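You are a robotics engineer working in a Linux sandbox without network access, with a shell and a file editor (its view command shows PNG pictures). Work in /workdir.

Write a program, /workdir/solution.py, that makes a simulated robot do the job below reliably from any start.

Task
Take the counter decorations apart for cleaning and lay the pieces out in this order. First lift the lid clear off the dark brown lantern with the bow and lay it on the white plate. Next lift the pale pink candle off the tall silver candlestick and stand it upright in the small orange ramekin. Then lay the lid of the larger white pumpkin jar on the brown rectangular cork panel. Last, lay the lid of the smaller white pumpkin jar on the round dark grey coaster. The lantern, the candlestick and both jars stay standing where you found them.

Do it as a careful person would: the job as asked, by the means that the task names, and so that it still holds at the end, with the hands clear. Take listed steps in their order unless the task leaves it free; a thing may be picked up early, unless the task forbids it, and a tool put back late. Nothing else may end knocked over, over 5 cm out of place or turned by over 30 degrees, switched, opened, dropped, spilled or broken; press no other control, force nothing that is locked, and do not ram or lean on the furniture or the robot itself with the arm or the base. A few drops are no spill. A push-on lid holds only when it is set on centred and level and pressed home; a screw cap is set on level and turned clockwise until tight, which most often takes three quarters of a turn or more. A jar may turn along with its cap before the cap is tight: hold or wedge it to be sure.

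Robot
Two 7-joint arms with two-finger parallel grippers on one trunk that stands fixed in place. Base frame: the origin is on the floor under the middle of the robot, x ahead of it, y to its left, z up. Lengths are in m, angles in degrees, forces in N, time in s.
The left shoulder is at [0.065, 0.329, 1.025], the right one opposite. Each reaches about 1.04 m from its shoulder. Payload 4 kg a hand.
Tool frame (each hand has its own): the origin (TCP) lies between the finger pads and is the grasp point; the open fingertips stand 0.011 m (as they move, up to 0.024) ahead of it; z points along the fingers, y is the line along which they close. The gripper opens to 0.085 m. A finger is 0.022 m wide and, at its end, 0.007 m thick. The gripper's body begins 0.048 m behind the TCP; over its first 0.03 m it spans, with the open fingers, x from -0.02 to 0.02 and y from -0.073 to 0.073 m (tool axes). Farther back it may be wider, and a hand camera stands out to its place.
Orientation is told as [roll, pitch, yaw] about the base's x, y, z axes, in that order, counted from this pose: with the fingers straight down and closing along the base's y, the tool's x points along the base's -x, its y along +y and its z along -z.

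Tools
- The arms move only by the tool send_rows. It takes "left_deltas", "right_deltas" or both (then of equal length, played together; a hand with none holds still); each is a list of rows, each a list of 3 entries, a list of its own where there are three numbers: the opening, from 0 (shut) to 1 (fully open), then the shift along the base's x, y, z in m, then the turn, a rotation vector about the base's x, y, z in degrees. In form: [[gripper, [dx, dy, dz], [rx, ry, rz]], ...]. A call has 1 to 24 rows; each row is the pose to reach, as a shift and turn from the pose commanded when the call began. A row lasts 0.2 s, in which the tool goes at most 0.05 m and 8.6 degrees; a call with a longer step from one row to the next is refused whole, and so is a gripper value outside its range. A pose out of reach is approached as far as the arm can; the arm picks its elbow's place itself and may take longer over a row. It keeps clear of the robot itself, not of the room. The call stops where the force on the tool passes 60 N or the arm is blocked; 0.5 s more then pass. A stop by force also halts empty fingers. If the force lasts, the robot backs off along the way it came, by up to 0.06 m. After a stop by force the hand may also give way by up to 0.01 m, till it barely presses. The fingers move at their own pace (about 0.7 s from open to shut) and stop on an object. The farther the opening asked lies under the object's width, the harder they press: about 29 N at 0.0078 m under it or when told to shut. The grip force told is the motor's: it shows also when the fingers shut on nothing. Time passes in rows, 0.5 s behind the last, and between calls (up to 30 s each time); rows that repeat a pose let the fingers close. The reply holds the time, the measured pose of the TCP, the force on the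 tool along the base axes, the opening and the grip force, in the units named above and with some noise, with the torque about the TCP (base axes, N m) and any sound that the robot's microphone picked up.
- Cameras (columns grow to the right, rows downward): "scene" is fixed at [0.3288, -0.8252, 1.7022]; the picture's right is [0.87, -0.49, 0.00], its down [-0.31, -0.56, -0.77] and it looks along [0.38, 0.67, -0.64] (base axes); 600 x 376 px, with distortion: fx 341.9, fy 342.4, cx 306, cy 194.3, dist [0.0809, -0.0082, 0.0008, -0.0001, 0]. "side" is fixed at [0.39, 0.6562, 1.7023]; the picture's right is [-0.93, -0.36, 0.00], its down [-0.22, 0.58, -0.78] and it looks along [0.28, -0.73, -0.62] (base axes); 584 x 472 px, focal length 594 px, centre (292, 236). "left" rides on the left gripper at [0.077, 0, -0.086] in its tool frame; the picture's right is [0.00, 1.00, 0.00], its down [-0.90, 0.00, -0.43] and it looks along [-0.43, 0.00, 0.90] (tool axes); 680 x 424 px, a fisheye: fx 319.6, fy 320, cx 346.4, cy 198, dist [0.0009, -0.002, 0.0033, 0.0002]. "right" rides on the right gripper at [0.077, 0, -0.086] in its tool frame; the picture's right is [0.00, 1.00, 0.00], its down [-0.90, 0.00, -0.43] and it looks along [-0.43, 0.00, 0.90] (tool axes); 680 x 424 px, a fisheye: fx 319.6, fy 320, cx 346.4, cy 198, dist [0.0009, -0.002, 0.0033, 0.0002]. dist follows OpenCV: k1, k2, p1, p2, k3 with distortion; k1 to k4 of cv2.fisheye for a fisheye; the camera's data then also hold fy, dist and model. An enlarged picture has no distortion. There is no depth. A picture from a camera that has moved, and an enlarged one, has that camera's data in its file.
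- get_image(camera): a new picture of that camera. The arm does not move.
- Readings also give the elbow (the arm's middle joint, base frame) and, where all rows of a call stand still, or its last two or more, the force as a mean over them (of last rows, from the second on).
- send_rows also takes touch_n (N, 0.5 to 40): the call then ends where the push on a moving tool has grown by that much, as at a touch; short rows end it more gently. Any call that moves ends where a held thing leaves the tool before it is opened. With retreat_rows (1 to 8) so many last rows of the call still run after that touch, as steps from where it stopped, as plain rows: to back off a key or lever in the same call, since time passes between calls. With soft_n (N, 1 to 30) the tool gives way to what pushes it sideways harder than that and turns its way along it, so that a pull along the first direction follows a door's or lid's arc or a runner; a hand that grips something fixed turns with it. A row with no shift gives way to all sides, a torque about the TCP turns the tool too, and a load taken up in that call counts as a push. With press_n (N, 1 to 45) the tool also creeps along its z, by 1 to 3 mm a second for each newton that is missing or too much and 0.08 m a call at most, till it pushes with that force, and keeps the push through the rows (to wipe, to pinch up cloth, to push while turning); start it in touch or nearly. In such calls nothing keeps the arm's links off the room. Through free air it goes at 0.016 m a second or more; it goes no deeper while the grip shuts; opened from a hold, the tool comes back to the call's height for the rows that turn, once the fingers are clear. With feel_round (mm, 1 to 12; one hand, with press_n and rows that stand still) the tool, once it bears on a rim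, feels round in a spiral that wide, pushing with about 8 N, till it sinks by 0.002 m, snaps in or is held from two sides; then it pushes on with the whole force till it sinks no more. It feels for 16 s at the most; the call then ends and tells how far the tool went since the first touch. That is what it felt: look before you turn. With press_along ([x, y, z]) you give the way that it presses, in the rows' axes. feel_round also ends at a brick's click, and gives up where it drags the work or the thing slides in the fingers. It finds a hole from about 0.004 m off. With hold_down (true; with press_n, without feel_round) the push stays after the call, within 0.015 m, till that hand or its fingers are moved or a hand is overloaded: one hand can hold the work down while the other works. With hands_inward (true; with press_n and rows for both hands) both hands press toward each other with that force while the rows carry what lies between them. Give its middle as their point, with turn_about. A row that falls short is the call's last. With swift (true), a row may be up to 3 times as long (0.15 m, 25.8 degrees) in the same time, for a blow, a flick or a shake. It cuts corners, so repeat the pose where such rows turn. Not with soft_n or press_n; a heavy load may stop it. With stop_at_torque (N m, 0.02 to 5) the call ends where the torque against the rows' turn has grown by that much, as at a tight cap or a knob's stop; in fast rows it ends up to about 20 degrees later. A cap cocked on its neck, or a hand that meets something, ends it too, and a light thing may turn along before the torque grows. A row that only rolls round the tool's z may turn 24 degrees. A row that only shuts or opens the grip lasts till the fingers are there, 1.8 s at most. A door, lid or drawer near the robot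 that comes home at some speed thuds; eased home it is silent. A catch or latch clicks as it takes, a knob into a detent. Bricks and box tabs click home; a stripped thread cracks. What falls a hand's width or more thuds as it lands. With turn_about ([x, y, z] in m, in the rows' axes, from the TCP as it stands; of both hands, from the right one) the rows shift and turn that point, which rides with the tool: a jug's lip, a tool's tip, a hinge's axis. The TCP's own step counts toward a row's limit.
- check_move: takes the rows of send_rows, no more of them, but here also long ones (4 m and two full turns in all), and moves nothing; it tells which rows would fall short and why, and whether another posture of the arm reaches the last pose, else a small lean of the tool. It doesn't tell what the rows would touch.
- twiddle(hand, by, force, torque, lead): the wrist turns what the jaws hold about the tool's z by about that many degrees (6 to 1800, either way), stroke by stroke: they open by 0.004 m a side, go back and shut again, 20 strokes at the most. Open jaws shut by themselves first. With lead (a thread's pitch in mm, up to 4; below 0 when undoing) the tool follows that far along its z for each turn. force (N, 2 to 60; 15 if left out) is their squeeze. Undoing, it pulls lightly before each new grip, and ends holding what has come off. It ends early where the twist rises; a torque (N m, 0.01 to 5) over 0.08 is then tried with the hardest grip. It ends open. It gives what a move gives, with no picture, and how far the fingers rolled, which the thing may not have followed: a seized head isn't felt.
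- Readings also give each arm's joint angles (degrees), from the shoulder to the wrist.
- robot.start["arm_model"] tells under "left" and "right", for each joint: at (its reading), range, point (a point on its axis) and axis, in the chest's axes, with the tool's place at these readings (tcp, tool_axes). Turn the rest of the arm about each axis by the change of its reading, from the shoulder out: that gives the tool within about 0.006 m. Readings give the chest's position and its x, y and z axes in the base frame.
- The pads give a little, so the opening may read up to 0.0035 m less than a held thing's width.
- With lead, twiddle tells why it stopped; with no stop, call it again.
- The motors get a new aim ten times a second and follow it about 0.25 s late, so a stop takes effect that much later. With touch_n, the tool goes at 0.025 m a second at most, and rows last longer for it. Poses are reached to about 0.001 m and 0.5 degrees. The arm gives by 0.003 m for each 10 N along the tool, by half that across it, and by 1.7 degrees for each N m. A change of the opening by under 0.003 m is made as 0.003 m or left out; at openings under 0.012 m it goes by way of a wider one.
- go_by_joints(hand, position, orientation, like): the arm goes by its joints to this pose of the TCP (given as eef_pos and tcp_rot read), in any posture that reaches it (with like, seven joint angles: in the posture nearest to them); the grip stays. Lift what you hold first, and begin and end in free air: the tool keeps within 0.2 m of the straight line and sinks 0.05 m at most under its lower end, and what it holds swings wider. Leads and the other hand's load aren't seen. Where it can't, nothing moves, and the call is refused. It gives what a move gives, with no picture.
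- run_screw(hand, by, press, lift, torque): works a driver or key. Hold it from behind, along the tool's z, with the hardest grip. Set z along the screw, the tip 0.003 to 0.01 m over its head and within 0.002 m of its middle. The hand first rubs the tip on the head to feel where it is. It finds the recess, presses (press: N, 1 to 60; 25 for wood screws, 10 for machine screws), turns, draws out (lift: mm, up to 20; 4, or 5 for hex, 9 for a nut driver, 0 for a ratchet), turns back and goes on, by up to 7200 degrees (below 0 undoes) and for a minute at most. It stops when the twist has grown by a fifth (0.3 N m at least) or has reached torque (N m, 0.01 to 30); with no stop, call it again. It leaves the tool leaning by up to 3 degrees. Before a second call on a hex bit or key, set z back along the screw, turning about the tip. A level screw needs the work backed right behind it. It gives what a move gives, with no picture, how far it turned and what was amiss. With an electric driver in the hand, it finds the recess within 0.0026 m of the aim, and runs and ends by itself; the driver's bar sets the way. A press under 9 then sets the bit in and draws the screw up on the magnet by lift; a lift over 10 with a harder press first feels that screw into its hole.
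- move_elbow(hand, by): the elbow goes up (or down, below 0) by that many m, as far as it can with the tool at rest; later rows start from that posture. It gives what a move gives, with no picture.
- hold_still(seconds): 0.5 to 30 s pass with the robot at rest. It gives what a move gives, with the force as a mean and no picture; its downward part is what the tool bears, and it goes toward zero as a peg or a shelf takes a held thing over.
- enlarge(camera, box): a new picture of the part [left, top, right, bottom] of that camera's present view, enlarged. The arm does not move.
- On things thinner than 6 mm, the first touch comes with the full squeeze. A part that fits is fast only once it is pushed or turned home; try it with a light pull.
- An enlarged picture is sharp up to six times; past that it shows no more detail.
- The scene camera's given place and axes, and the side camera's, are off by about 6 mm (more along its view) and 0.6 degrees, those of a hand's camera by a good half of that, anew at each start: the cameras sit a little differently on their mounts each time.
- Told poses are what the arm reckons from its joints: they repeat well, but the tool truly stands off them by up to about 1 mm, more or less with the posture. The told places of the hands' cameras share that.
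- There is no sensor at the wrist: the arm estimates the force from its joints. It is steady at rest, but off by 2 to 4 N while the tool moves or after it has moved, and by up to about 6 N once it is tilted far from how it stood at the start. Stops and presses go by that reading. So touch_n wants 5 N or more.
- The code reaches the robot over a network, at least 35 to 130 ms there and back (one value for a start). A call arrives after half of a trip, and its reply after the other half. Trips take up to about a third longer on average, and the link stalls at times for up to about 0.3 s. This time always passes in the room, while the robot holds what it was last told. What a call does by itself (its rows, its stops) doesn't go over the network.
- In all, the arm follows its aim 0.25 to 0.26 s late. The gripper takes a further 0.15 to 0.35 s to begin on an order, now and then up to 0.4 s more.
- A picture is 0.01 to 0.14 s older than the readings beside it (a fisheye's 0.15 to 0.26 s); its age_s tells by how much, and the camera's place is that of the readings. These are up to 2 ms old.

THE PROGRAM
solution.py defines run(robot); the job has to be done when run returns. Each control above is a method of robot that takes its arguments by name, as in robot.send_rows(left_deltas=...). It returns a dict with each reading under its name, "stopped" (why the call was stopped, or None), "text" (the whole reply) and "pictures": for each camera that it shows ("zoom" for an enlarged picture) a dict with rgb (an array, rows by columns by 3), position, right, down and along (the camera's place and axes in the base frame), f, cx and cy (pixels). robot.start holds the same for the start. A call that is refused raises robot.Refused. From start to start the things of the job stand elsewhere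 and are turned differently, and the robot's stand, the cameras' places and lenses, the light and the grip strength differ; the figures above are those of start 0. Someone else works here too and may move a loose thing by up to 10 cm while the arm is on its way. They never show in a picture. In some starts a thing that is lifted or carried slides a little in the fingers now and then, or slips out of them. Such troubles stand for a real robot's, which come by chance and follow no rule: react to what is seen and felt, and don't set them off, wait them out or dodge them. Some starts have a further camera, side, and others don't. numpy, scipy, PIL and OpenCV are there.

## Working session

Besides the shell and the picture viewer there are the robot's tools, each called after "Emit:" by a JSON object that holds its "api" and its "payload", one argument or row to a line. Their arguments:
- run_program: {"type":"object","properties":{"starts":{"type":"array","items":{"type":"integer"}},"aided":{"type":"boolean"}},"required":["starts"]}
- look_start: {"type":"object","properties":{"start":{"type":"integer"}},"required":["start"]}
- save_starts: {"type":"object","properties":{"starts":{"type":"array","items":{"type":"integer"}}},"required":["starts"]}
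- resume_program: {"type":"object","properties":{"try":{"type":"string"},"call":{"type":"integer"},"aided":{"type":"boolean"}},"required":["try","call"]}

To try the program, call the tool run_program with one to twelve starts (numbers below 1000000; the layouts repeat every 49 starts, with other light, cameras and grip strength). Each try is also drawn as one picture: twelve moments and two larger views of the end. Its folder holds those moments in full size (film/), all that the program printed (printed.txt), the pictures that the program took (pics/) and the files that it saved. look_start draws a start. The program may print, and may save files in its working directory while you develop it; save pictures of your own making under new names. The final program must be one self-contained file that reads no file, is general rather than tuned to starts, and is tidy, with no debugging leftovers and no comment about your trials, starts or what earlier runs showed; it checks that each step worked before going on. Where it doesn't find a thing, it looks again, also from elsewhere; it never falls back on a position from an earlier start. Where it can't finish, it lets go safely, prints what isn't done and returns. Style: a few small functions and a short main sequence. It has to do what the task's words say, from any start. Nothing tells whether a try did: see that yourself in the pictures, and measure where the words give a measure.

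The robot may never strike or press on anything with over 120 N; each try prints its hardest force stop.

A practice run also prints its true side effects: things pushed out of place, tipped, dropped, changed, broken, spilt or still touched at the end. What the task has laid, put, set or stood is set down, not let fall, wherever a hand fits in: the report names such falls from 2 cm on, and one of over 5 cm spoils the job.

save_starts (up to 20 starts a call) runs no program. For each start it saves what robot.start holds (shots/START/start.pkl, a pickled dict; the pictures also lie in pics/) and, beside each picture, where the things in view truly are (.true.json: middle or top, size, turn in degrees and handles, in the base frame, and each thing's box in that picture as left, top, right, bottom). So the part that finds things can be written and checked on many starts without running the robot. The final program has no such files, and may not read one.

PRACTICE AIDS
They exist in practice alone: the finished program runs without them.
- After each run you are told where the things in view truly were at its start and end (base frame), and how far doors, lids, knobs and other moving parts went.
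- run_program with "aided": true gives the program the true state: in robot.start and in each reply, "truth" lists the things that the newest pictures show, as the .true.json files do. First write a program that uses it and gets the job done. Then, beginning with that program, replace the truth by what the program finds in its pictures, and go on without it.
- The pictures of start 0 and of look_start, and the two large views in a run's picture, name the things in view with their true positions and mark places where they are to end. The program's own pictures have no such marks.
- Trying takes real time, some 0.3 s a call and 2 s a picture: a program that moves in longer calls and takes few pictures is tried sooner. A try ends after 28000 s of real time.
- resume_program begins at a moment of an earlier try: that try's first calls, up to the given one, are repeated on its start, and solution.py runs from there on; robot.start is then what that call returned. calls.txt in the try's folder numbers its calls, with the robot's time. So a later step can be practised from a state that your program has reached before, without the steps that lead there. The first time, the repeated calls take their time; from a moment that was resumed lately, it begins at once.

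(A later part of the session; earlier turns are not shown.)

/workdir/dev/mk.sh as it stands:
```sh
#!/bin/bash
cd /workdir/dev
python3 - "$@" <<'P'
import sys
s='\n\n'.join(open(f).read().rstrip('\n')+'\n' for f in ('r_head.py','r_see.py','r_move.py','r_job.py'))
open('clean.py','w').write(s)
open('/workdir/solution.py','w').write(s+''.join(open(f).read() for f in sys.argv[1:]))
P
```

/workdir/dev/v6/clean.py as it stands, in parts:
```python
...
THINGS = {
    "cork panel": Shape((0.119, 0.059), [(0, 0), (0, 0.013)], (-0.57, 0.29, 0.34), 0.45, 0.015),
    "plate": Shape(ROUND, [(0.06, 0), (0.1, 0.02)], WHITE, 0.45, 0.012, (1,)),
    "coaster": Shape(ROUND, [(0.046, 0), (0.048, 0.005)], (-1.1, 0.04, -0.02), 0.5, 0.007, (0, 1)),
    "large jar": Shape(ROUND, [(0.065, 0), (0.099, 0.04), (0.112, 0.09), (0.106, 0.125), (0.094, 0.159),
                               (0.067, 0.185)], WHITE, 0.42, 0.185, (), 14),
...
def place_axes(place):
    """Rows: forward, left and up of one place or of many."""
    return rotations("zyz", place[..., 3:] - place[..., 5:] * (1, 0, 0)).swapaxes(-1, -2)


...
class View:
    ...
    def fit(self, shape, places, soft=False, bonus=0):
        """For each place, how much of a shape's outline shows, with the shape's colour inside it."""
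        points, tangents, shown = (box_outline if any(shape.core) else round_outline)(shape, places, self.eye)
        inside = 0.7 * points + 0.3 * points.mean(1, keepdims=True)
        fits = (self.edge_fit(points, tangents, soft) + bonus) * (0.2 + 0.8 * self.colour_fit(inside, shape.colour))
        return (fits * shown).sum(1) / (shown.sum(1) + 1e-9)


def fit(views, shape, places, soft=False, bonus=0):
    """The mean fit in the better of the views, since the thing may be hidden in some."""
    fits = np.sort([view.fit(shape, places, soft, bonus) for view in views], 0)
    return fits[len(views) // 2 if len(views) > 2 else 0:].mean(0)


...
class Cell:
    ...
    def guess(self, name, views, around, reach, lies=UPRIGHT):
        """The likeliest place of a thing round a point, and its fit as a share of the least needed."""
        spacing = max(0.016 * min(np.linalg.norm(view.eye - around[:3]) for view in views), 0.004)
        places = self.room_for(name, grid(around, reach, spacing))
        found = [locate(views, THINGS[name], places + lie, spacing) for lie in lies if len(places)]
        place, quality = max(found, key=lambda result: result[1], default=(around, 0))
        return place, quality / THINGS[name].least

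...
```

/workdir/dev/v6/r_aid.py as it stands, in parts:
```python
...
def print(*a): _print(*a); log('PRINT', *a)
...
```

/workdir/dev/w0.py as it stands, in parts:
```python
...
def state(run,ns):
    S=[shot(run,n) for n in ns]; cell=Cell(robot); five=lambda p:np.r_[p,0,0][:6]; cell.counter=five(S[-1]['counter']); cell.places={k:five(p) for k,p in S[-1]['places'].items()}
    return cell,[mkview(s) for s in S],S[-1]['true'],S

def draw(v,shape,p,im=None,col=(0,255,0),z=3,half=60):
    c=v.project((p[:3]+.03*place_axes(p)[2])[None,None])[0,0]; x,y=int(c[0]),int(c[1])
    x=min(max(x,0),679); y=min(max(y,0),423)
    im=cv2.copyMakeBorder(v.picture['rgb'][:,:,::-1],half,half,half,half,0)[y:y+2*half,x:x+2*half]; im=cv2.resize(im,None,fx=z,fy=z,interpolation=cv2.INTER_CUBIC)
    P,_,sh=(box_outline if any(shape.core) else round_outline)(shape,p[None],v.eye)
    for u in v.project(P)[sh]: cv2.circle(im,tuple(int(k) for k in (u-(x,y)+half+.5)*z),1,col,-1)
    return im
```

View /workdir/dev/o.png

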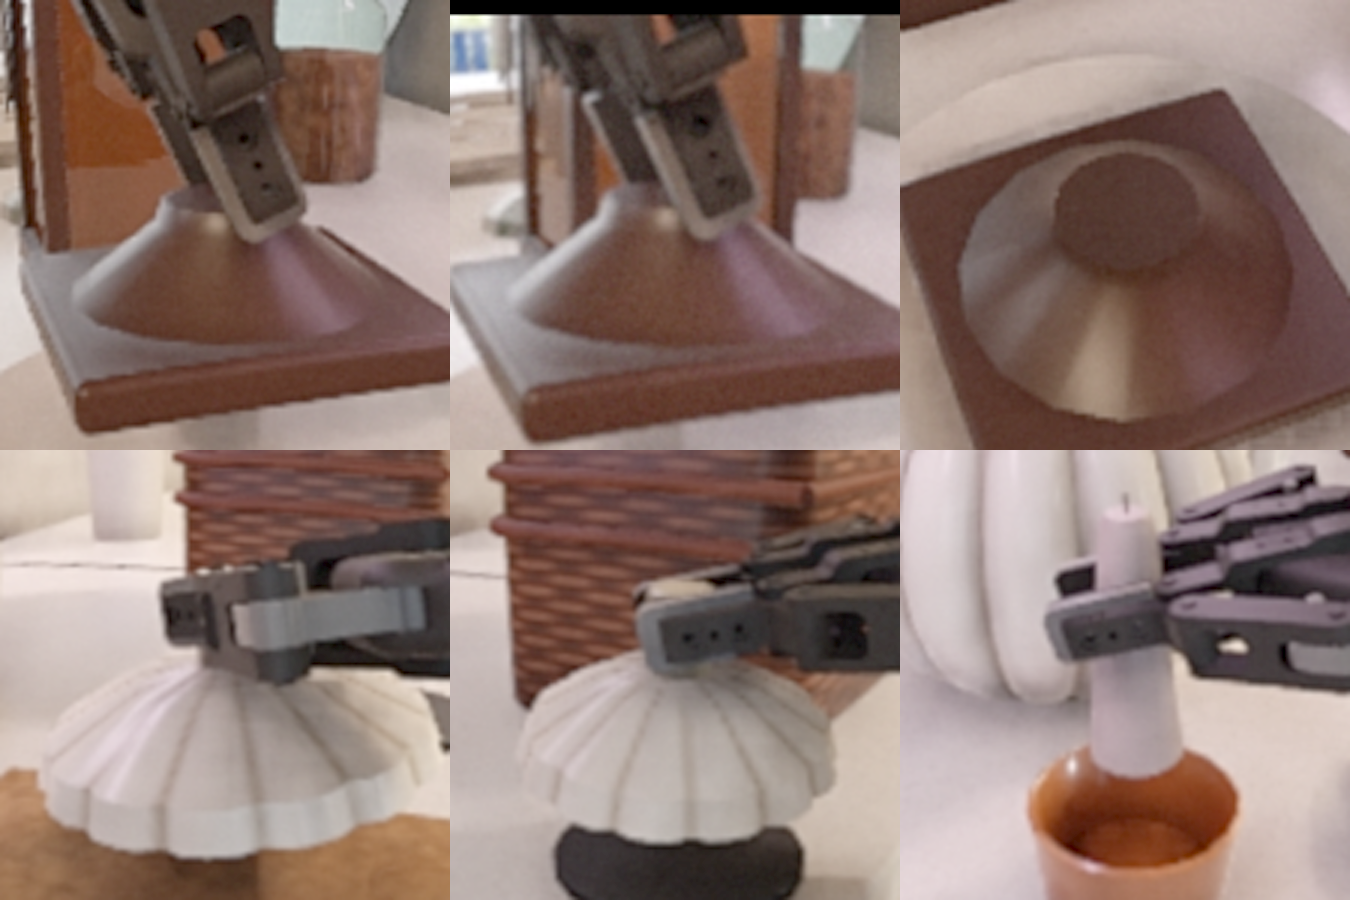

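```bash
cd /workdir/dev; ./mk.sh r_aid.py; cat > w43.py <<'E'
from w0 import *
run='050_start82'
cell,V,T,S=state(run,list(range(18,28))); print(T['candle'])
c=np.r_[0.716,0.468,0.928]
lies=[(0,0,0.019,0,96.6,t) for t in range(0,360,20)]
best=None
for t in range(0,360,5):
    p=np.r_[c,0,96.6,t]; p[:3]-=0.05*place_axes(p)[2]; f=fit(V,THINGS['candle'],p[None])[0]
    if best is None or f>best[0]: best=(f,p)
p=best[1]; print(best,[round(v.fit(THINGS['candle'],p[None])[0],2) for v in V])
ims=[draw(v,THINGS['candle'],p,half=48,z=3) for v in V]
cv2.imwrite('o.png',np.vstack([np.hstack(ims[:5]),np.hstack(ims[5:])]))
for name,vs in (('close',V[6:8]),('survey',V[:6])):
    t=time.time(); print(name,cell.guess('candle',vs,np.r_[0.62,0.37,.915],0.2,lies),time.time()-t)
E
python3 w43.py
```

```text
[  0.716   0.468   0.899 -40.     95.      0.928]
(np.float64(0.3484049821811893), array([ 0.681,  0.433,  0.934,  0.   , 96.6  , 45.   ])) [np.float64(0.28), np.float64(0.25), np.float64(0.12), np.float64(0.03), np.float64(-0.0), np.float64(0.05), np.float64(0.34), np.float64(0.61), np.float64(0.25), np.float64(0.26)]
close (array([  0.532,   0.251,   0.932,   0.   , 106.984, 286.433]), np.float64(1.3206058648821113)) 3.9342806339263916
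survey (array([ 0.503,  0.512,  0.935,  0.   , 86.735,  7.818]), np.float64(1.30657168529799)) 4.189983367919922
```

View /workdir/dev/o.png

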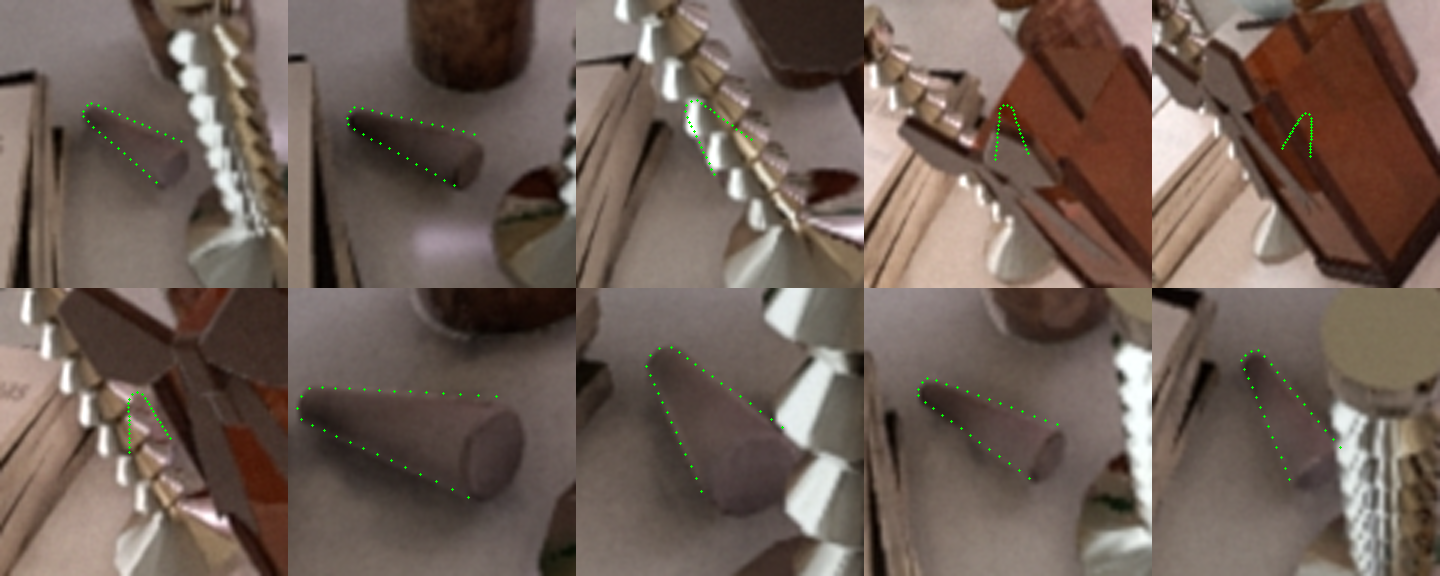

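```bash
cd /workdir/dev && cat mk.sh && wc -l r_*.py && cat r_head.py r_see.py
```

```text
#!/bin/bash
cd /workdir/dev
python3 - "$@" <<'P'
import sys
s='\n\n'.join(open(f).read().rstrip('\n')+'\n' for f in ('r_head.py','r_see.py','r_move.py','r_job.py'))
open('clean.py','w').write(s)
open('/workdir/solution.py','w').write(s+''.join(open(f).read() for f in sys.argv[1:]))
P
   85 r_aid.py
  168 r_head.py
  410 r_job.py
  186 r_move.py
  169 r_see.py
 1018 total
"""Take the counter decorations apart and lay the pieces out for cleaning.

The hand cameras survey the counter. For each piece one hand then grips and carries it,
the other hand's camera watches the place it is to go to, and a close look confirms that
it lies there. After any trouble the hands withdraw, survey the counter afresh and go on
from what they see.

Lengths are in m, angles in degrees, both in the base frame. A thing's place is
(x, y, z, heading, lean, toward): the middle of its foot, its turn, and how it leans.
A hand's pose is (x, y, z, heading, tilt, bank): the fingers swing from straight down by
tilt toward heading, with the camera on top, and the hand banks about that heading.
"""
from collections import namedtuple

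import cv2
import numpy as np
from scipy.optimize import least_squares
from scipy.spatial.distance import cdist
from scipy.spatial.transform import Rotation

UP = np.array([0.0, 0.0, 1.0])
RANDOM = np.random.default_rng(0)

# A shape is a rectangle with the half sides core, swollen by a profile of (radius, height).
# colour: log brightness, red less green and green less blue, against the white counter.
# least: the fit from which it counts as seen. seat: the height at which a piece rests on it.
# rims: the profile's corners that show as edges. ribs: how many grooves run up its side.
Shape = namedtuple("Shape", "core profile colour least seat rims ribs", defaults=(None, 0, None, (), 0))
ROUND, WHITE, DARK_BROWN = (0, 0), (0.03, 0.01, 0.01), (-1.2, 0.25, 0.05)
COUNTER, COUNTER_DEPTH, COUNTER_THICKNESS = 0.915, 0.61, 0.04
CABINET_UNDERSIDE, CABINET_DEPTH = 1.366, 0.335
THINGS = {
    "cork panel": Shape((0.119, 0.059), [(0, 0), (0, 0.013)], (-0.57, 0.29, 0.34), 0.45, 0.015),
    "plate": Shape(ROUND, [(0.06, 0), (0.1, 0.02)], WHITE, 0.45, 0.012, (1,)),
    "coaster": Shape(ROUND, [(0.046, 0), (0.048, 0.005)], (-1.1, 0.04, -0.02), 0.5, 0.007, (0, 1)),
    "large jar": Shape(ROUND, [(0.065, 0), (0.099, 0.04), (0.112, 0.09), (0.106, 0.125), (0.094, 0.159),
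                               (0.067, 0.185)], WHITE, 0.42, 0.185, (), 14),
    "small jar": Shape(ROUND, [(0.059, 0), (0.085, 0.035), (0.095, 0.078), (0.094, 0.112), (0.078, 0.141),
                               (0.06, 0.165)], WHITE, 0.42, 0.165, (), 14),
    "basket": Shape((0.082, 0.123), [(0, 0), (0, 0.184)], (-1.0, 0.44, 0.2), 0.28),
    "lantern": Shape((0.058, 0.058), [(0, 0), (0, 0.217)], (-1.1, 0.32, 0.13), 0.22, 0.217),
    "green vase": Shape(ROUND, [(0.048, 0), (0.059, 0.03), (0.059, 0.18), (0.048, 0.21), (0.046, 0.225)],
                        (-0.63, -0.12, 0.09), 0.25, None, (0, 4)),
    "yellow vase": Shape(ROUND, [(0.038, 0), (0.055, 0.06), (0.055, 0.15), (0.034, 0.2), (0.035, 0.223)],
                         (-0.5, 0.12, 0.72), 0.25, None, (0, 4)),
    "storage jar": Shape(ROUND, [(0.045, 0), (0.048, 0.14), (0.043, 0.168)], (-0.95, 0.28, 0.15), 0.28, None, (0, 2)),
    "candlestick": Shape(ROUND, [(0.062, 0), (0.061, 0.004), (0.015, 0.035)], (-0.55, 0.04, 0.13), 0.42, 0.3, (0,)),
    "ramekin": Shape(ROUND, [(0.038, 0), (0.042, 0.046)], (-0.85, 0.52, 0.28), 0.19, 0.004, (0, 1)),
    "lantern lid": Shape((0.059, 0.059), [(0, 0), (0, 0.014)], DARK_BROWN, 0.29),
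    "candle": Shape(ROUND, [(0.019, 0), (0.013, 0.05), (0.0075, 0.1)], (-0.27, 0.06, 0.04), 0.43, None, (2,)),
    "large lid": Shape(ROUND, [(0.02, -0.001), (0.066, 0), (0.063, 0.014), (0.013, 0.039)],
                       WHITE, 0.28, None, (1, 2), 14),
    "small lid": Shape(ROUND, [(0.02, -0.001), (0.056, 0), (0.054, 0.013), (0.014, 0.04)],
                       WHITE, 0.28, None, (1, 2), 14),
}
# What stands out from a thing, and how far along the thing's heading.
STEM = Shape(ROUND, [(0.012, 0.03), (0.012, 0.06)])
ROOF = Shape(ROUND, [(0.05, 0.014), (0.02, 0.044)], DARK_BROWN, 0.16, None, (0, 1))
FITTINGS = {
    "lantern": (Shape((0.008, 0.075), [(0, 0.1), (0, 0.285)]), -0.068),
    "lantern lid": (ROOF, 0),
    "candlestick": (Shape(ROUND, [(0.021, 0), (0.021, 0.3)]), 0),
    "basket": (Shape((0.03, 0.07), [(0, 0.18), (0, 0.235)]), 0),
    "large lid": (STEM, 0),
    "small lid": (STEM, 0),
}


class Trouble(Exception):
    """Something did not go as it should."""


# ---------------------------------------------------------------- geometry

def ahead(heading):
    angle = np.radians(heading)
    return np.stack([np.cos(angle), np.sin(angle), 0 * angle], -1)


def rotations(order, angles):
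    return Rotation.from_euler(order, angles.reshape(-1, 3), degrees=True).as_matrix().reshape(*angles.shape, 3)


def place_axes(place):
    """Rows: forward, left and up of one place or of many."""
    return rotations("zyz", place[..., 3:] - place[..., 5:] * (1, 0, 0)).swapaxes(-1, -2)


def tool_axes(pose):
    """Columns: the tool's x, y and z at one pose or at many."""
    return rotations("ZXY", pose[..., [3, 5, 4]] * (1, 1, -1)) * (1, -1, -1)


def shifted(pose, shift):
    return np.concatenate([pose[..., :3] + shift, pose[..., 3:]], -1)


def backed(pose, distance):
    return shifted(pose, -distance * tool_axes(pose)[..., 2])


def bringing(spot, point, heading, tilt, bank=0):
    """The poses at these angles that bring a spot, given in the tool's axes, to a point."""
    pose = np.stack(np.broadcast_arrays(*point.T, heading, tilt, bank), -1)
    return shifted(pose, -tool_axes(pose) @ spot)


def apart(one, other):
    return np.linalg.norm(one[:2] - other[:2])


def grid(middle, reach, spacing):
    """Places on the counter round a point."""
    x, y = np.meshgrid(*(np.linspace(-r, r, 2 * int(r / spacing) + 3) for r in np.broadcast_to(reach, 2)))
    return np.c_[x.ravel(), y.ravel(), np.zeros((x.size, 4))] + (*middle[:2], COUNTER, 0, 0, 0)


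def polyline(corners, steps=4):
    """Evenly spaced points along straight legs; corners is (..., corner, coordinate)."""
    count = corners.shape[-2]
    at = np.linspace(0, count - 1, (count - 1) * steps + 1)
    return np.maximum(1 - np.abs(at[:, None] - np.arange(count)), 0) @ corners


def arc(start, goal, bends, count):
    """Poses along cubic curves from start to goal whose two inner control points are bent aside."""
    t = np.linspace(0, 1, count + 1)[:, None]
    return start + t * (goal - start) + np.hstack([3 * t * (1 - t) ** 2, 3 * t * t * (1 - t)]) @ bends


def extent(shape):
    """A shape's greatest radius and its height."""
    return np.max(shape.profile, 0) + (np.hypot(*shape.core), 0)


def outside(*excesses):
    """Signed distance from a block, given how far points lie beyond each of its faces."""
    excesses = np.stack(np.broadcast_arrays(*excesses))
    return np.linalg.norm(np.maximum(excesses, 0), axis=0) + np.minimum(excesses.max(0), 0)


def core_distance(points, shape, place):
    return outside(*(np.abs((points - place[:3]) @ place_axes(place)[:2].T) - shape.core).T)


def solid_distance(points, shape, place):
    """Distance of points from a thing, taken as a stack of slabs."""
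    (r, z), height = np.array(shape.profile).T, (points - place[:3]) @ place_axes(place)[2:].T
    return outside(core_distance(points, shape, place)[:, None] - np.maximum(r[1:], r[:-1]),
                   np.maximum(z[:-1] - height, height - z[1:])).min(1)


def narrow(cost, samples, spread, low=-np.inf, high=np.inf, count=160, rounds=5):
    """The cheapest point of a random search that closes in on the best of the samples."""
    for k in range(rounds):
        best = samples[np.argsort(cost(samples))[:count // 16]]
        near = RANDOM.normal(best[RANDOM.integers(len(best), size=count)], np.multiply(spread, 0.6 ** k))
        samples = np.vstack([best, np.clip(near, low, high)])
    return best[0]


def minimise(cost, low, high, count=160, rounds=5):
    """The same within a box, whose middle is among the first samples."""
    low, high = np.array(low, float), np.array(high, float)
    samples = np.vstack([(low + high) / 2, RANDOM.uniform(low, high, (2 * count, len(low)))])
    return narrow(cost, samples, 0.14 * (high - low), low, high, count, rounds)


# ---------------------------------------------------------------- seeing
# Things are found by laying their outlines over the pictures at many places.

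CAMERA_IN_HAND = np.array([0.077, 0.0, -0.086])
DARKEST = -1.2  # a dark thing in a shadow counts as no darker than this
PAD, PAD_OFFSET = Shape((0.0118, 0.00275), [(0, -0.0265), (0, 0.011)]), 0.0462


def box_outline(shape, places, eye):
    """Points on a box's edges at many places, their tangents, and which of them the eye can see."""
    (_, low), (_, high) = shape.profile
    half, middle, edges = np.r_[shape.core, (high - low) / 2], (low + high) / 2 * UP, []
    for along, one, two in (np.roll(np.eye(3), k, 0) for k in range(3)):
        count = int(np.clip(16 * (half @ along) / half.max(), 1, 10))
        edges += [(middle + half * (a + b + t * along), along, a, b) for a in (one, -one) for b in (two, -two)
                  for t in (2 * np.arange(count) + 1) / count - 1]
    points, tangents, *faces = (np.array(part) @ place_axes(places) for part in zip(*edges))
    points += places[:, None, :3]
    return points, tangents, np.any([((eye - points) * face).sum(-1) > 0 for face in faces], 0)


def round_outline(shape, places, eye):
    """The same for a turned shape: its two sides, its ribs and its rims."""
    (r, z), axes = np.array(shape.profile).T, place_axes(places)
    x, y, above = (axes @ (eye - places[:, :3])[..., None]).transpose(1, 0, 2)
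    bearing, slopes = np.degrees(np.arctan2(y, x)), np.diff(r) / np.diff(z)
    horizon = np.degrees(np.arccos(np.clip((r[1:] + slopes * (above - z[1:])) / np.hypot(x, y), -1, 1)))
    length, spacing = np.r_[0, np.cumsum(np.hypot(np.diff(r), np.diff(z)))], max(z[-1], 2 * r.max()) / 12
    stations = np.arange(min(spacing, length[-1]) / 2, length[-1], spacing)
    band, parts = np.searchsorted(length, stations) - 1, []
    radius, height = (np.interp(stations, length, column)[:, None] for column in (r, z))
    lines = [(ahead(bearing + side * horizon[:, band]), horizon[:, band] % 180 > 0) for side in (-1, 1)]
    for rib in np.linspace(0, 360, shape.ribs, endpoint=False):
        facing = np.abs((rib - bearing + 180) % 360 - 180) < horizon[:, band] - 6
        lines.append((0.93 * ahead(rib + 0 * facing), facing))
    for out, shown in lines:
        parts.append((out * radius + height * UP, out * slopes[band, None] + UP, shown))
    for k in shape.rims:
        angle = np.linspace(-180, 180, int(2 * np.pi * r[k] / spacing) + 4, endpoint=False)
        end_faces_eye = (above > z[k]) * (k == len(z) - 1) + (above < z[k]) * (k == 0)
        limit = np.maximum(horizon[:, max(k - 1, 0):k + 1].max(1, keepdims=True), 180 * end_faces_eye)
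        out = ahead(bearing + angle)
        parts.append((out * r[k] + z[k] * UP, np.cross(UP, out), np.abs(angle) <= limit))
    points, tangents, shown = (np.concatenate(part, 1) for part in zip(*parts))
    return points @ axes + places[:, None, :3], tangents @ axes, shown


class View:
    """A hand camera's picture, prepared for matching: its edges' directions and its colours."""

    def __init__(self, picture, tcp, frame, mount):
        self.picture, self.tcp, self.frame = picture, tcp, frame
        self.remount(*mount)
        tone = np.log(cv2.GaussianBlur(picture["rgb"].astype(np.float32), (0, 0), 0.9) + 20)
        gy, gx = np.gradient(tone, axis=(0, 1))
        tensor = np.dstack([(gx * gx + gy * gy).sum(2), (gy * gy - gx * gx).sum(2), -2 * (gx * gy).sum(2)])
        tensor = cv2.GaussianBlur(tensor, (0, 0), 0.8)
        self.sharp = tensor[..., 1:] / (0.5 * tensor + cv2.GaussianBlur(tensor, (0, 0), 4) + 1e-4)[..., :1]
        self.soft = 1.5 * cv2.GaussianBlur(self.sharp, (0, 0), 2)
        counter = self.sample(tone, self.project(grid((0.8, self.eye[1]), (0.3, 0.5), 0.02)[None, :, :3]))[0]
        light = counter.mean(1)
        white = np.median(counter[light >= np.median(light[light > 0])], axis=0)
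        self.colour = ((tone - white) @ [[1 / 3, 1, 0], [1 / 3, -1, 1], [1 / 3, 0, -1]]).astype(np.float32)
        self.colour[..., 0] = np.maximum(self.colour[..., 0], DARKEST)

    def remount(self, shift, turn):
        """Correct the camera's told place by a shift and by a turn about the TCP, in the tool's axes."""
        turn = Rotation.from_rotvec(self.frame @ turn).as_matrix()
        self.shift, self.eye = shift, self.tcp + turn @ (self.picture["position"] - self.tcp + self.frame @ shift)
        self.axes = np.array([self.picture[axis] for axis in ("right", "down", "along")]) @ turn.T

    def project(self, points):
        x, y, z = np.moveaxis((points - self.eye) @ self.axes.T, -1, 0)
        r, lens = np.hypot(x, y) + 1e-9, self.picture
        angle = np.arctan2(r, z)
        gain = angle * np.polyval([*lens["dist"][::-1], 1], angle * angle) / r
        return np.stack([lens["cx"] + lens["f"] * gain * x, lens["cy"] + lens["fy"] * gain * y], -1)

    @staticmethod
    def sample(image, pixels, beyond=0):
        return cv2.remap(image, pixels.astype(np.float32), None, cv2.INTER_LINEAR, borderValue=(beyond,) * 3)

    def edge_fit(self, points, tangents, soft):
        """How well the picture's edges run along the tangents: 0 by chance, about 1 at best."""
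        pixels = self.project(points)
        u, v = np.moveaxis(self.project(points + 0.002 * tangents) - pixels, -1, 0)
        a, b = np.moveaxis(self.sample(self.soft if soft else self.sharp, pixels), -1, 0)
        return (a * (u * u - v * v) + b * 2 * u * v) / (u * u + v * v + 1e-9)

    def colour_fit(self, points, colour):
        off = (self.sample(self.colour, self.project(points), beyond=9) - colour) / (0.4, 0.13, 0.13)
        return np.exp(-0.5 * (off ** 2).sum(-1))

    def fit(self, shape, places, soft=False, bonus=0):
        """For each place, how much of a shape's outline shows, with the shape's colour inside it."""
        points, tangents, shown = (box_outline if any(shape.core) else round_outline)(shape, places, self.eye)
        inside = 0.7 * points + 0.3 * points.mean(1, keepdims=True)
        fits = (self.edge_fit(points, tangents, soft) + bonus) * (0.2 + 0.8 * self.colour_fit(inside, shape.colour))
        return (fits * shown).sum(1) / (shown.sum(1) + 1e-9)


def fit(views, shape, places, soft=False, bonus=0):
    """The mean fit in the better of the views, since the thing may be hidden in some."""
    fits = np.sort([view.fit(shape, places, soft, bonus) for view in views], 0)
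    return fits[len(views) // 2 if len(views) > 2 else 0:].mean(0)


def locate(views, shape, places, spacing):
    """The place at or near one of the given ones where a shape fits best, and its fit."""
    spread = np.array([spacing, spacing, 0.006, 0, 7, 15] if places[0, 4] else [spacing, spacing, 0, 0, 0, 0])
    if shape.ribs or any(shape.core):
        spread[3], period = 7, 360 / (shape.ribs or (4 if shape.core[0] == shape.core[1] else 2))
        places = places[np.argsort(-fit(views, shape, places, True, bonus=0.5))[:300]]
        places = np.vstack([places + (0, 0, 0, heading, 0, 0) for heading in np.arange(-period / 2, period / 2, 7)])
    rough = narrow(lambda at: -fit(views, shape, at, True), places, spread / 2, rounds=3)
    place = minimise(lambda at: -sum(view.fit(shape, at) for view in views), rough - 1.5 * spread, rough + 1.5 * spread)
    return place, fit(views, shape, place[None])[0]


def settle(views, shape, place):
    """Refine a place in height and lean too, since a dropped piece may have come down on an edge."""
    spread = np.array([0.015, 0.015, 0.015, 8, 18, 90])
    return minimise(lambda at: -sum(view.fit(shape, at) for view in views), place - spread, place + spread, 480, 8)


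def counter_middle(views):
    """The place of the counter's middle, from the line under its front edge."""
    def cost(places):
        forward, left, _ = place_axes(places[:, None]).transpose(2, 0, 1, 3)
        front = places[:, None, :3] - COUNTER_DEPTH / 2 * forward - COUNTER_THICKNESS * UP
        edge = front + np.linspace(-0.7, 0.7, 40)[:, None] * left
        return -sum(view.edge_fit(edge, left, True).mean(1) for view in views)
    return minimise(cost, (0.6, 0, COUNTER, -15, 0, 0), (1.1, 0, COUNTER, 15, 0, 0), count=800)


def camera_shift(views):
    """How far a camera sits off its told place, as seen from the pads of the open fingers."""
    def cost(shifts, soft):
        total = 0
        for y in (-PAD_OFFSET, PAD_OFFSET):
            points, tangents, shown = box_outline(PAD, np.c_[(0, y, 0) - shifts, 0 * shifts], CAMERA_IN_HAND)
            for view in views:
                fits = view.edge_fit(view.tcp + points @ view.frame.T, tangents @ view.frame.T, soft)
                total -= (fits * shown).mean(1)
        return total
    rough = minimise(lambda shifts: cost(shifts, True), [-0.01] * 3, [0.01] * 3, count=800)
    return minimise(lambda shifts: cost(shifts, False), rough - 0.002, rough + 0.002)


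def camera_turns(cameras, landmarks):
    """The small turns of the cameras that make all their views agree on where the landmarks lie."""
    sightings = []
    for k, (shape, place) in enumerate(landmarks):
        for view in sum(cameras, []):
            seen, quality = locate([view], shape, grid(place, 0.012, 0.006), 0.004)
            if quality > shape.least:
                sightings.append((view, k, view.project(seen[:3])))

    def errors(guess):
        turns, spots = guess[:6].reshape(2, 3), guess[6:].reshape(-1, 2)
        for views, turn in zip(cameras, turns):
            for view in views:
                view.remount(view.shift, turn)
        misses = [view.project(np.r_[spots[k], COUNTER]) - pixel for view, k, pixel in sightings]
        return np.concatenate([40 * guess[:6], *misses])
    guess = np.concatenate([np.zeros(6)] + [place[:2] for _, place in landmarks])
    return least_squares(errors, guess, loss="soft_l1", f_scale=0.5).x[:6].reshape(2, 3)
```

```bash
cd /workdir/dev && cat r_move.py
```

```text
# ---------------------------------------------------------------- moving
# Moves are tried out on a model of the arm and of the counter before they are sent.

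FINGERS_DOWN = np.diag([-1.0, 1.0, -1.0])
FULL_OPENING = 0.085
ELBOW_UP = [45, -35, 15, 105, 35, 55, -35]
LINK_RADII = [0.05, 0.05, 0.06, 0.065, 0.06, 0.05, 0.05, 0.05, 0.05]  # from mid upper arm to the wrist
HAND_BALLS = [(0, 0, z, 0.039) for z in np.arange(-0.09, -0.25, -0.03)] + [
    (0, 0, -0.275, 0.048), (0, 0, -0.309, 0.052), (-0.04, 0, -0.103, 0.022),
    (0.075, 0, -0.095, 0.021), (0.052, -0.027, -0.148, 0.023), (0.052, 0.027, -0.148, 0.023)]


def room_distance(points, counter, places):
    """Distance of points from the robot's mast, the furniture and the things on the counter."""
    x, y, z = points.T
    from_wall = COUNTER_DEPTH / 2 - (points - counter[:3]) @ ahead(counter[3])
    from_mast = np.hypot(x + 0.05, y)
    known = [place[1] for place in places.values()]
    unexplored = np.minimum(max(known) - y, y - min(known)) + 0.1
    gap = np.min([outside(from_mast - 0.035, z - 1.6), outside(from_mast - 0.12, np.abs(z - 1.55) - 0.05),
                  outside(from_wall - COUNTER_DEPTH, z - COUNTER), from_wall - 0.02,
                  outside(from_wall - COUNTER_DEPTH, unexplored, z - COUNTER - 0.12),
                  outside(from_wall - CABINET_DEPTH, CABINET_UNDERSIDE - z)], 0)
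    solids = [(THINGS[name], place) for name, place in places.items()]
    solids += [(shape, shifted(places[name], offset * ahead(places[name][3])))
               for name, (shape, offset) in FITTINGS.items() if name in places]
    for shape, place in solids:
        radius, top = extent(shape) + (0.12, place[2] + 0.12)
        near = (z < top) & ((x - place[0]) ** 2 + (y - place[1]) ** 2 < radius ** 2)
        gap[near] = np.minimum(gap[near], solid_distance(points[near], shape, place))
    return gap


class Arm:
    """One arm: its readings, its camera, a model of its links, and its moves."""

    def __init__(self, cell, side):
        self.cell, self.side = cell, side
        self.opening, self.mount, self.hold = FULL_OPENING, np.zeros((2, 3)), None
        start = cell.robot.start
        model, chest = start["arm_model"][side], np.array(start["chest axes"])
        self.zero, self.limits = np.radians(model["at"]), np.radians(model["range"])
        self.points = np.array(model["point"] + [model["tcp"]]) @ chest + start["chest position"]
        self.axes = np.array(model["axis"]) @ chest
        self.tool = (np.array(model["tool_axes"]) @ chest).T

    def read(self, what):
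        return np.array(self.cell.readings[f"{self.side}_{what}"])

    @property
    def frame(self):
        return Rotation.from_euler("xyz", self.read("tcp_rot"), degrees=True).as_matrix() @ FINGERS_DOWN

    @property
    def pose(self):
        heading, bank, pitch = Rotation.from_matrix(self.frame * (1, -1, -1)).as_euler("ZXY", degrees=True)
        return np.r_[self.read("eef_pos"), heading, -pitch, bank]

    def look(self):
        """A picture, once the hand has been still for longer than the picture's age."""
        self.cell.call("hold_still", seconds=0.5)
        picture = self.cell.call("get_image", camera=self.side)["pictures"][self.side]
        return View(picture, self.read("eef_pos"), self.frame, self.mount)

    def chain(self, joints):
        """Joint points (with the TCP last), joint axes and tool axes for many postures."""
        turn, points, axes = np.eye(3)[None], [np.tile(self.points[0], (len(joints), 1))], []
        for j, axis in enumerate(self.axes):
            turn = turn @ Rotation.from_rotvec(np.outer(joints[:, j] - self.zero[j], axis)).as_matrix()
            axes.append(turn @ axis)
            points.append(points[-1] + turn @ (self.points[j + 1] - self.points[j]))
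        return np.stack(points, 1), np.stack(axes, 1), turn @ self.tool

    def track(self, joints, poses, steps):
        """Follow poses by the least motion of the joints, as the controller does."""
        wanted = tool_axes(poses)
        for k in range(steps + 1):
            points, axes, tool = self.chain(joints)
            turn = Rotation.from_matrix(wanted @ tool.transpose(0, 2, 1)).as_rotvec()
            error = np.hstack([poses[:, :3] - points[:, 7], 0.3 * turn])
            if k == steps:
                return joints, points, np.linalg.norm(error, axis=1)
            lever = np.concatenate([np.cross(axes, points[:, 7:] - points[:, :7]), 0.3 * axes], 2)
            damped = lever.transpose(0, 2, 1) @ lever + 2e-4 * np.eye(6)
            step = (lever @ np.linalg.solve(damped, error[..., None]))[..., 0]
            joints = np.clip(joints + step / np.maximum(1, np.abs(step).max(1, keepdims=True) / 0.4), *self.limits.T)

    def balls(self, poses, points):
        """Centres and radii of balls that cover the links, the hand and its load."""
        half = self.opening / 2
        fingers = [(0, side * y, z, r) for side in (-1, 1) for y, z, r in (
            (half + 0.005, 0.012, 0.012), (half + 0.006, -0.008, 0.012), (half + 0.012, -0.032, 0.021),
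            (half / 2 + 0.031, -0.058, 0.02), (0.046, -0.08, 0.02))]
        hand = np.vstack(HAND_BALLS + fingers + (list(self.hold.balls) if self.hold else []))
        links = polyline(points[:, [1, 3, 5]], 6)[:, 3:-1]
        centres = poses[:, None, :3] + hand[:, :3] @ tool_axes(poses).transpose(0, 2, 1)
        return np.hstack([links, centres]), np.r_[LINK_RADII, hand[:, 3]]

    def risk(self, paths, skip=()):
        """For each path a cost for nearness and strain, and its least clearance (below 0 if out of reach)."""
        joints, cost, least = np.tile(np.radians(self.read("joint angles")), (len(paths), 1)), 0, 1
        for poses in arc(self.pose, paths[:, :1], np.zeros((2, 6)), 6).transpose(1, 0, 2)[1:]:
            joints = self.track(joints, poses, 2)[0]
        for poses in paths.transpose(1, 0, 2):
            joints, points, miss = self.track(joints, poses, 3)
            centres, radii = self.balls(poses, points)
            gaps = self.cell.distance(centres, self, skip) - radii
            slack = np.minimum(joints - self.limits[:, 0], self.limits[:, 1] - joints)
            cost = cost + np.exp(-np.maximum(gaps, -0.03) / 0.008).sum(1) + np.exp(-slack / 0.08).sum(1) + miss * 1000
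            least = np.minimum(least, np.where(miss < 0.004, gaps.min(1), -miss))
        return cost, least

    def exposure(self, paths):
        """For each path a cost for carrying a piece far, high, or near the counter's edge."""
        feet = paths[..., :3] + tool_axes(paths) @ self.hold.foot
        inward = COUNTER_DEPTH / 2 + (feet - self.cell.counter[:3]) @ ahead(self.cell.counter[3])
        danger = 25 * (feet[..., 2] - COUNTER) + 30 * np.exp(-inward / 0.05)
        return (danger[:, 1:] * np.linalg.norm(np.diff(feet, axis=1), axis=2)).sum(1)

    def choose(self, legs, ranges, price, skip=()):
        """The parameters within ranges for which legs gives the safest and cheapest move."""
        def cost(params):
            return self.risk(polyline(legs(params)), skip)[0] + price(params)
        for _ in range(2):
            best = minimise(cost, *zip(*ranges))[None]
            if self.risk(polyline(legs(best)), skip)[1][0] > 0:
                return best
        raise Trouble(f"there is no room for the {self.side} hand")

    def travel(self, goal):
        """Go to a pose along a curve that keeps clear of everything known."""
        start = self.pose
        count = int(np.max(np.abs(goal - start) / (0.02, 0.02, 0.02, 5, 5, 5))) + 6
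        most = np.tile([0.25, 0.25, 0.25, 40, 8 if self.hold else 30, 2], 2)
        allowed = min(0, self.risk(start[None, None])[1][0] - 0.002)

        def cost(bends):
            paths = arc(start, goal, bends.reshape(-1, 2, 6), count)
            return self.risk(paths)[0] + 0.3 * ((bends / most) ** 2).sum(1) + (self.exposure(paths) if self.hold else 0)
        for effort in (64, 128, 256):
            bends = np.zeros(12) if cost(np.zeros((1, 12)))[0] < 0.3 else minimise(cost, -most, most, effort, rounds=7)
            path = arc(start, goal, bends.reshape(2, 6), count)
            if self.risk(path[None])[1][0] > allowed:
                return self.follow(path, 0.03)
            most = 1.3 * most
        raise Trouble(f"there is no clear way for the {self.side} arm")

    def lift_elbow(self):
        """Raise the elbow if it is low by the counter's edge, where going down would bring it against it."""
        x, _, z = self.read("elbow")
        if z < COUNTER + 0.19 and x > self.cell.counter[0] - COUNTER_DEPTH / 2 - 0.1:
            self.cell.call("move_elbow", hand=self.side, by=float(COUNTER + 0.23 - z))

    def follow(self, path, stride, **options):
        """Send a path as rows of that length; tell whether it ended at an asked-for touch."""
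        steps = np.diff(path, axis=0)
        work = np.maximum(np.linalg.norm(steps[:, :3], axis=1) / stride, np.abs(steps[:, 3:]).sum(1) / 8)
        work = np.r_[0, np.cumsum(work + 1e-6)]
        at = np.linspace(0, work[-1], int(work[-1]) + 2)[1:]
        path = np.stack([np.interp(at, work, column) for column in path.T], 1)
        for poses in np.array_split(path, (len(path) + 23) // 24):
            turns = Rotation.from_matrix(tool_axes(poses) @ self.frame.T).as_rotvec(degrees=True)
            stopped = self.send(poses[:, :3] - self.read("eef_pos"), turns, **options)
            if stopped and "touch_n" in options and "blocked" not in stopped:
                return True
            if stopped or np.linalg.norm(self.read("eef_pos") - poses[-1, :3]) > 0.012:
                raise Trouble(f"the {self.side} arm fell short: {stopped or 'out of reach'}")
        return False

    def send(self, shifts, turns, **options):
        rows = [[self.opening / FULL_OPENING, list(map(float, s)), list(map(float, t))] for s, t in zip(shifts, turns)]
        return self.cell.call("send_rows", **{self.side + "_deltas": rows}, **options)["stopped"]

    def go(self, goal, stride=0.02, **options):
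        return self.follow(np.array([self.pose, goal]), stride, **options)

    def set_opening(self, opening):
        self.opening = opening
        self.send([(0, 0, 0)], [(0, 0, 0)])

    def take_posture(self, pose):
        """Go by the joints to a pose in free air, with the elbow up and outward."""
        angles = Rotation.from_matrix(tool_axes(pose) @ FINGERS_DOWN).as_euler("xyz", degrees=True).tolist()
        self.cell.call("go_by_joints", hand=self.side, position=pose[:3].tolist(), orientation=angles, like=ELBOW_UP)
```

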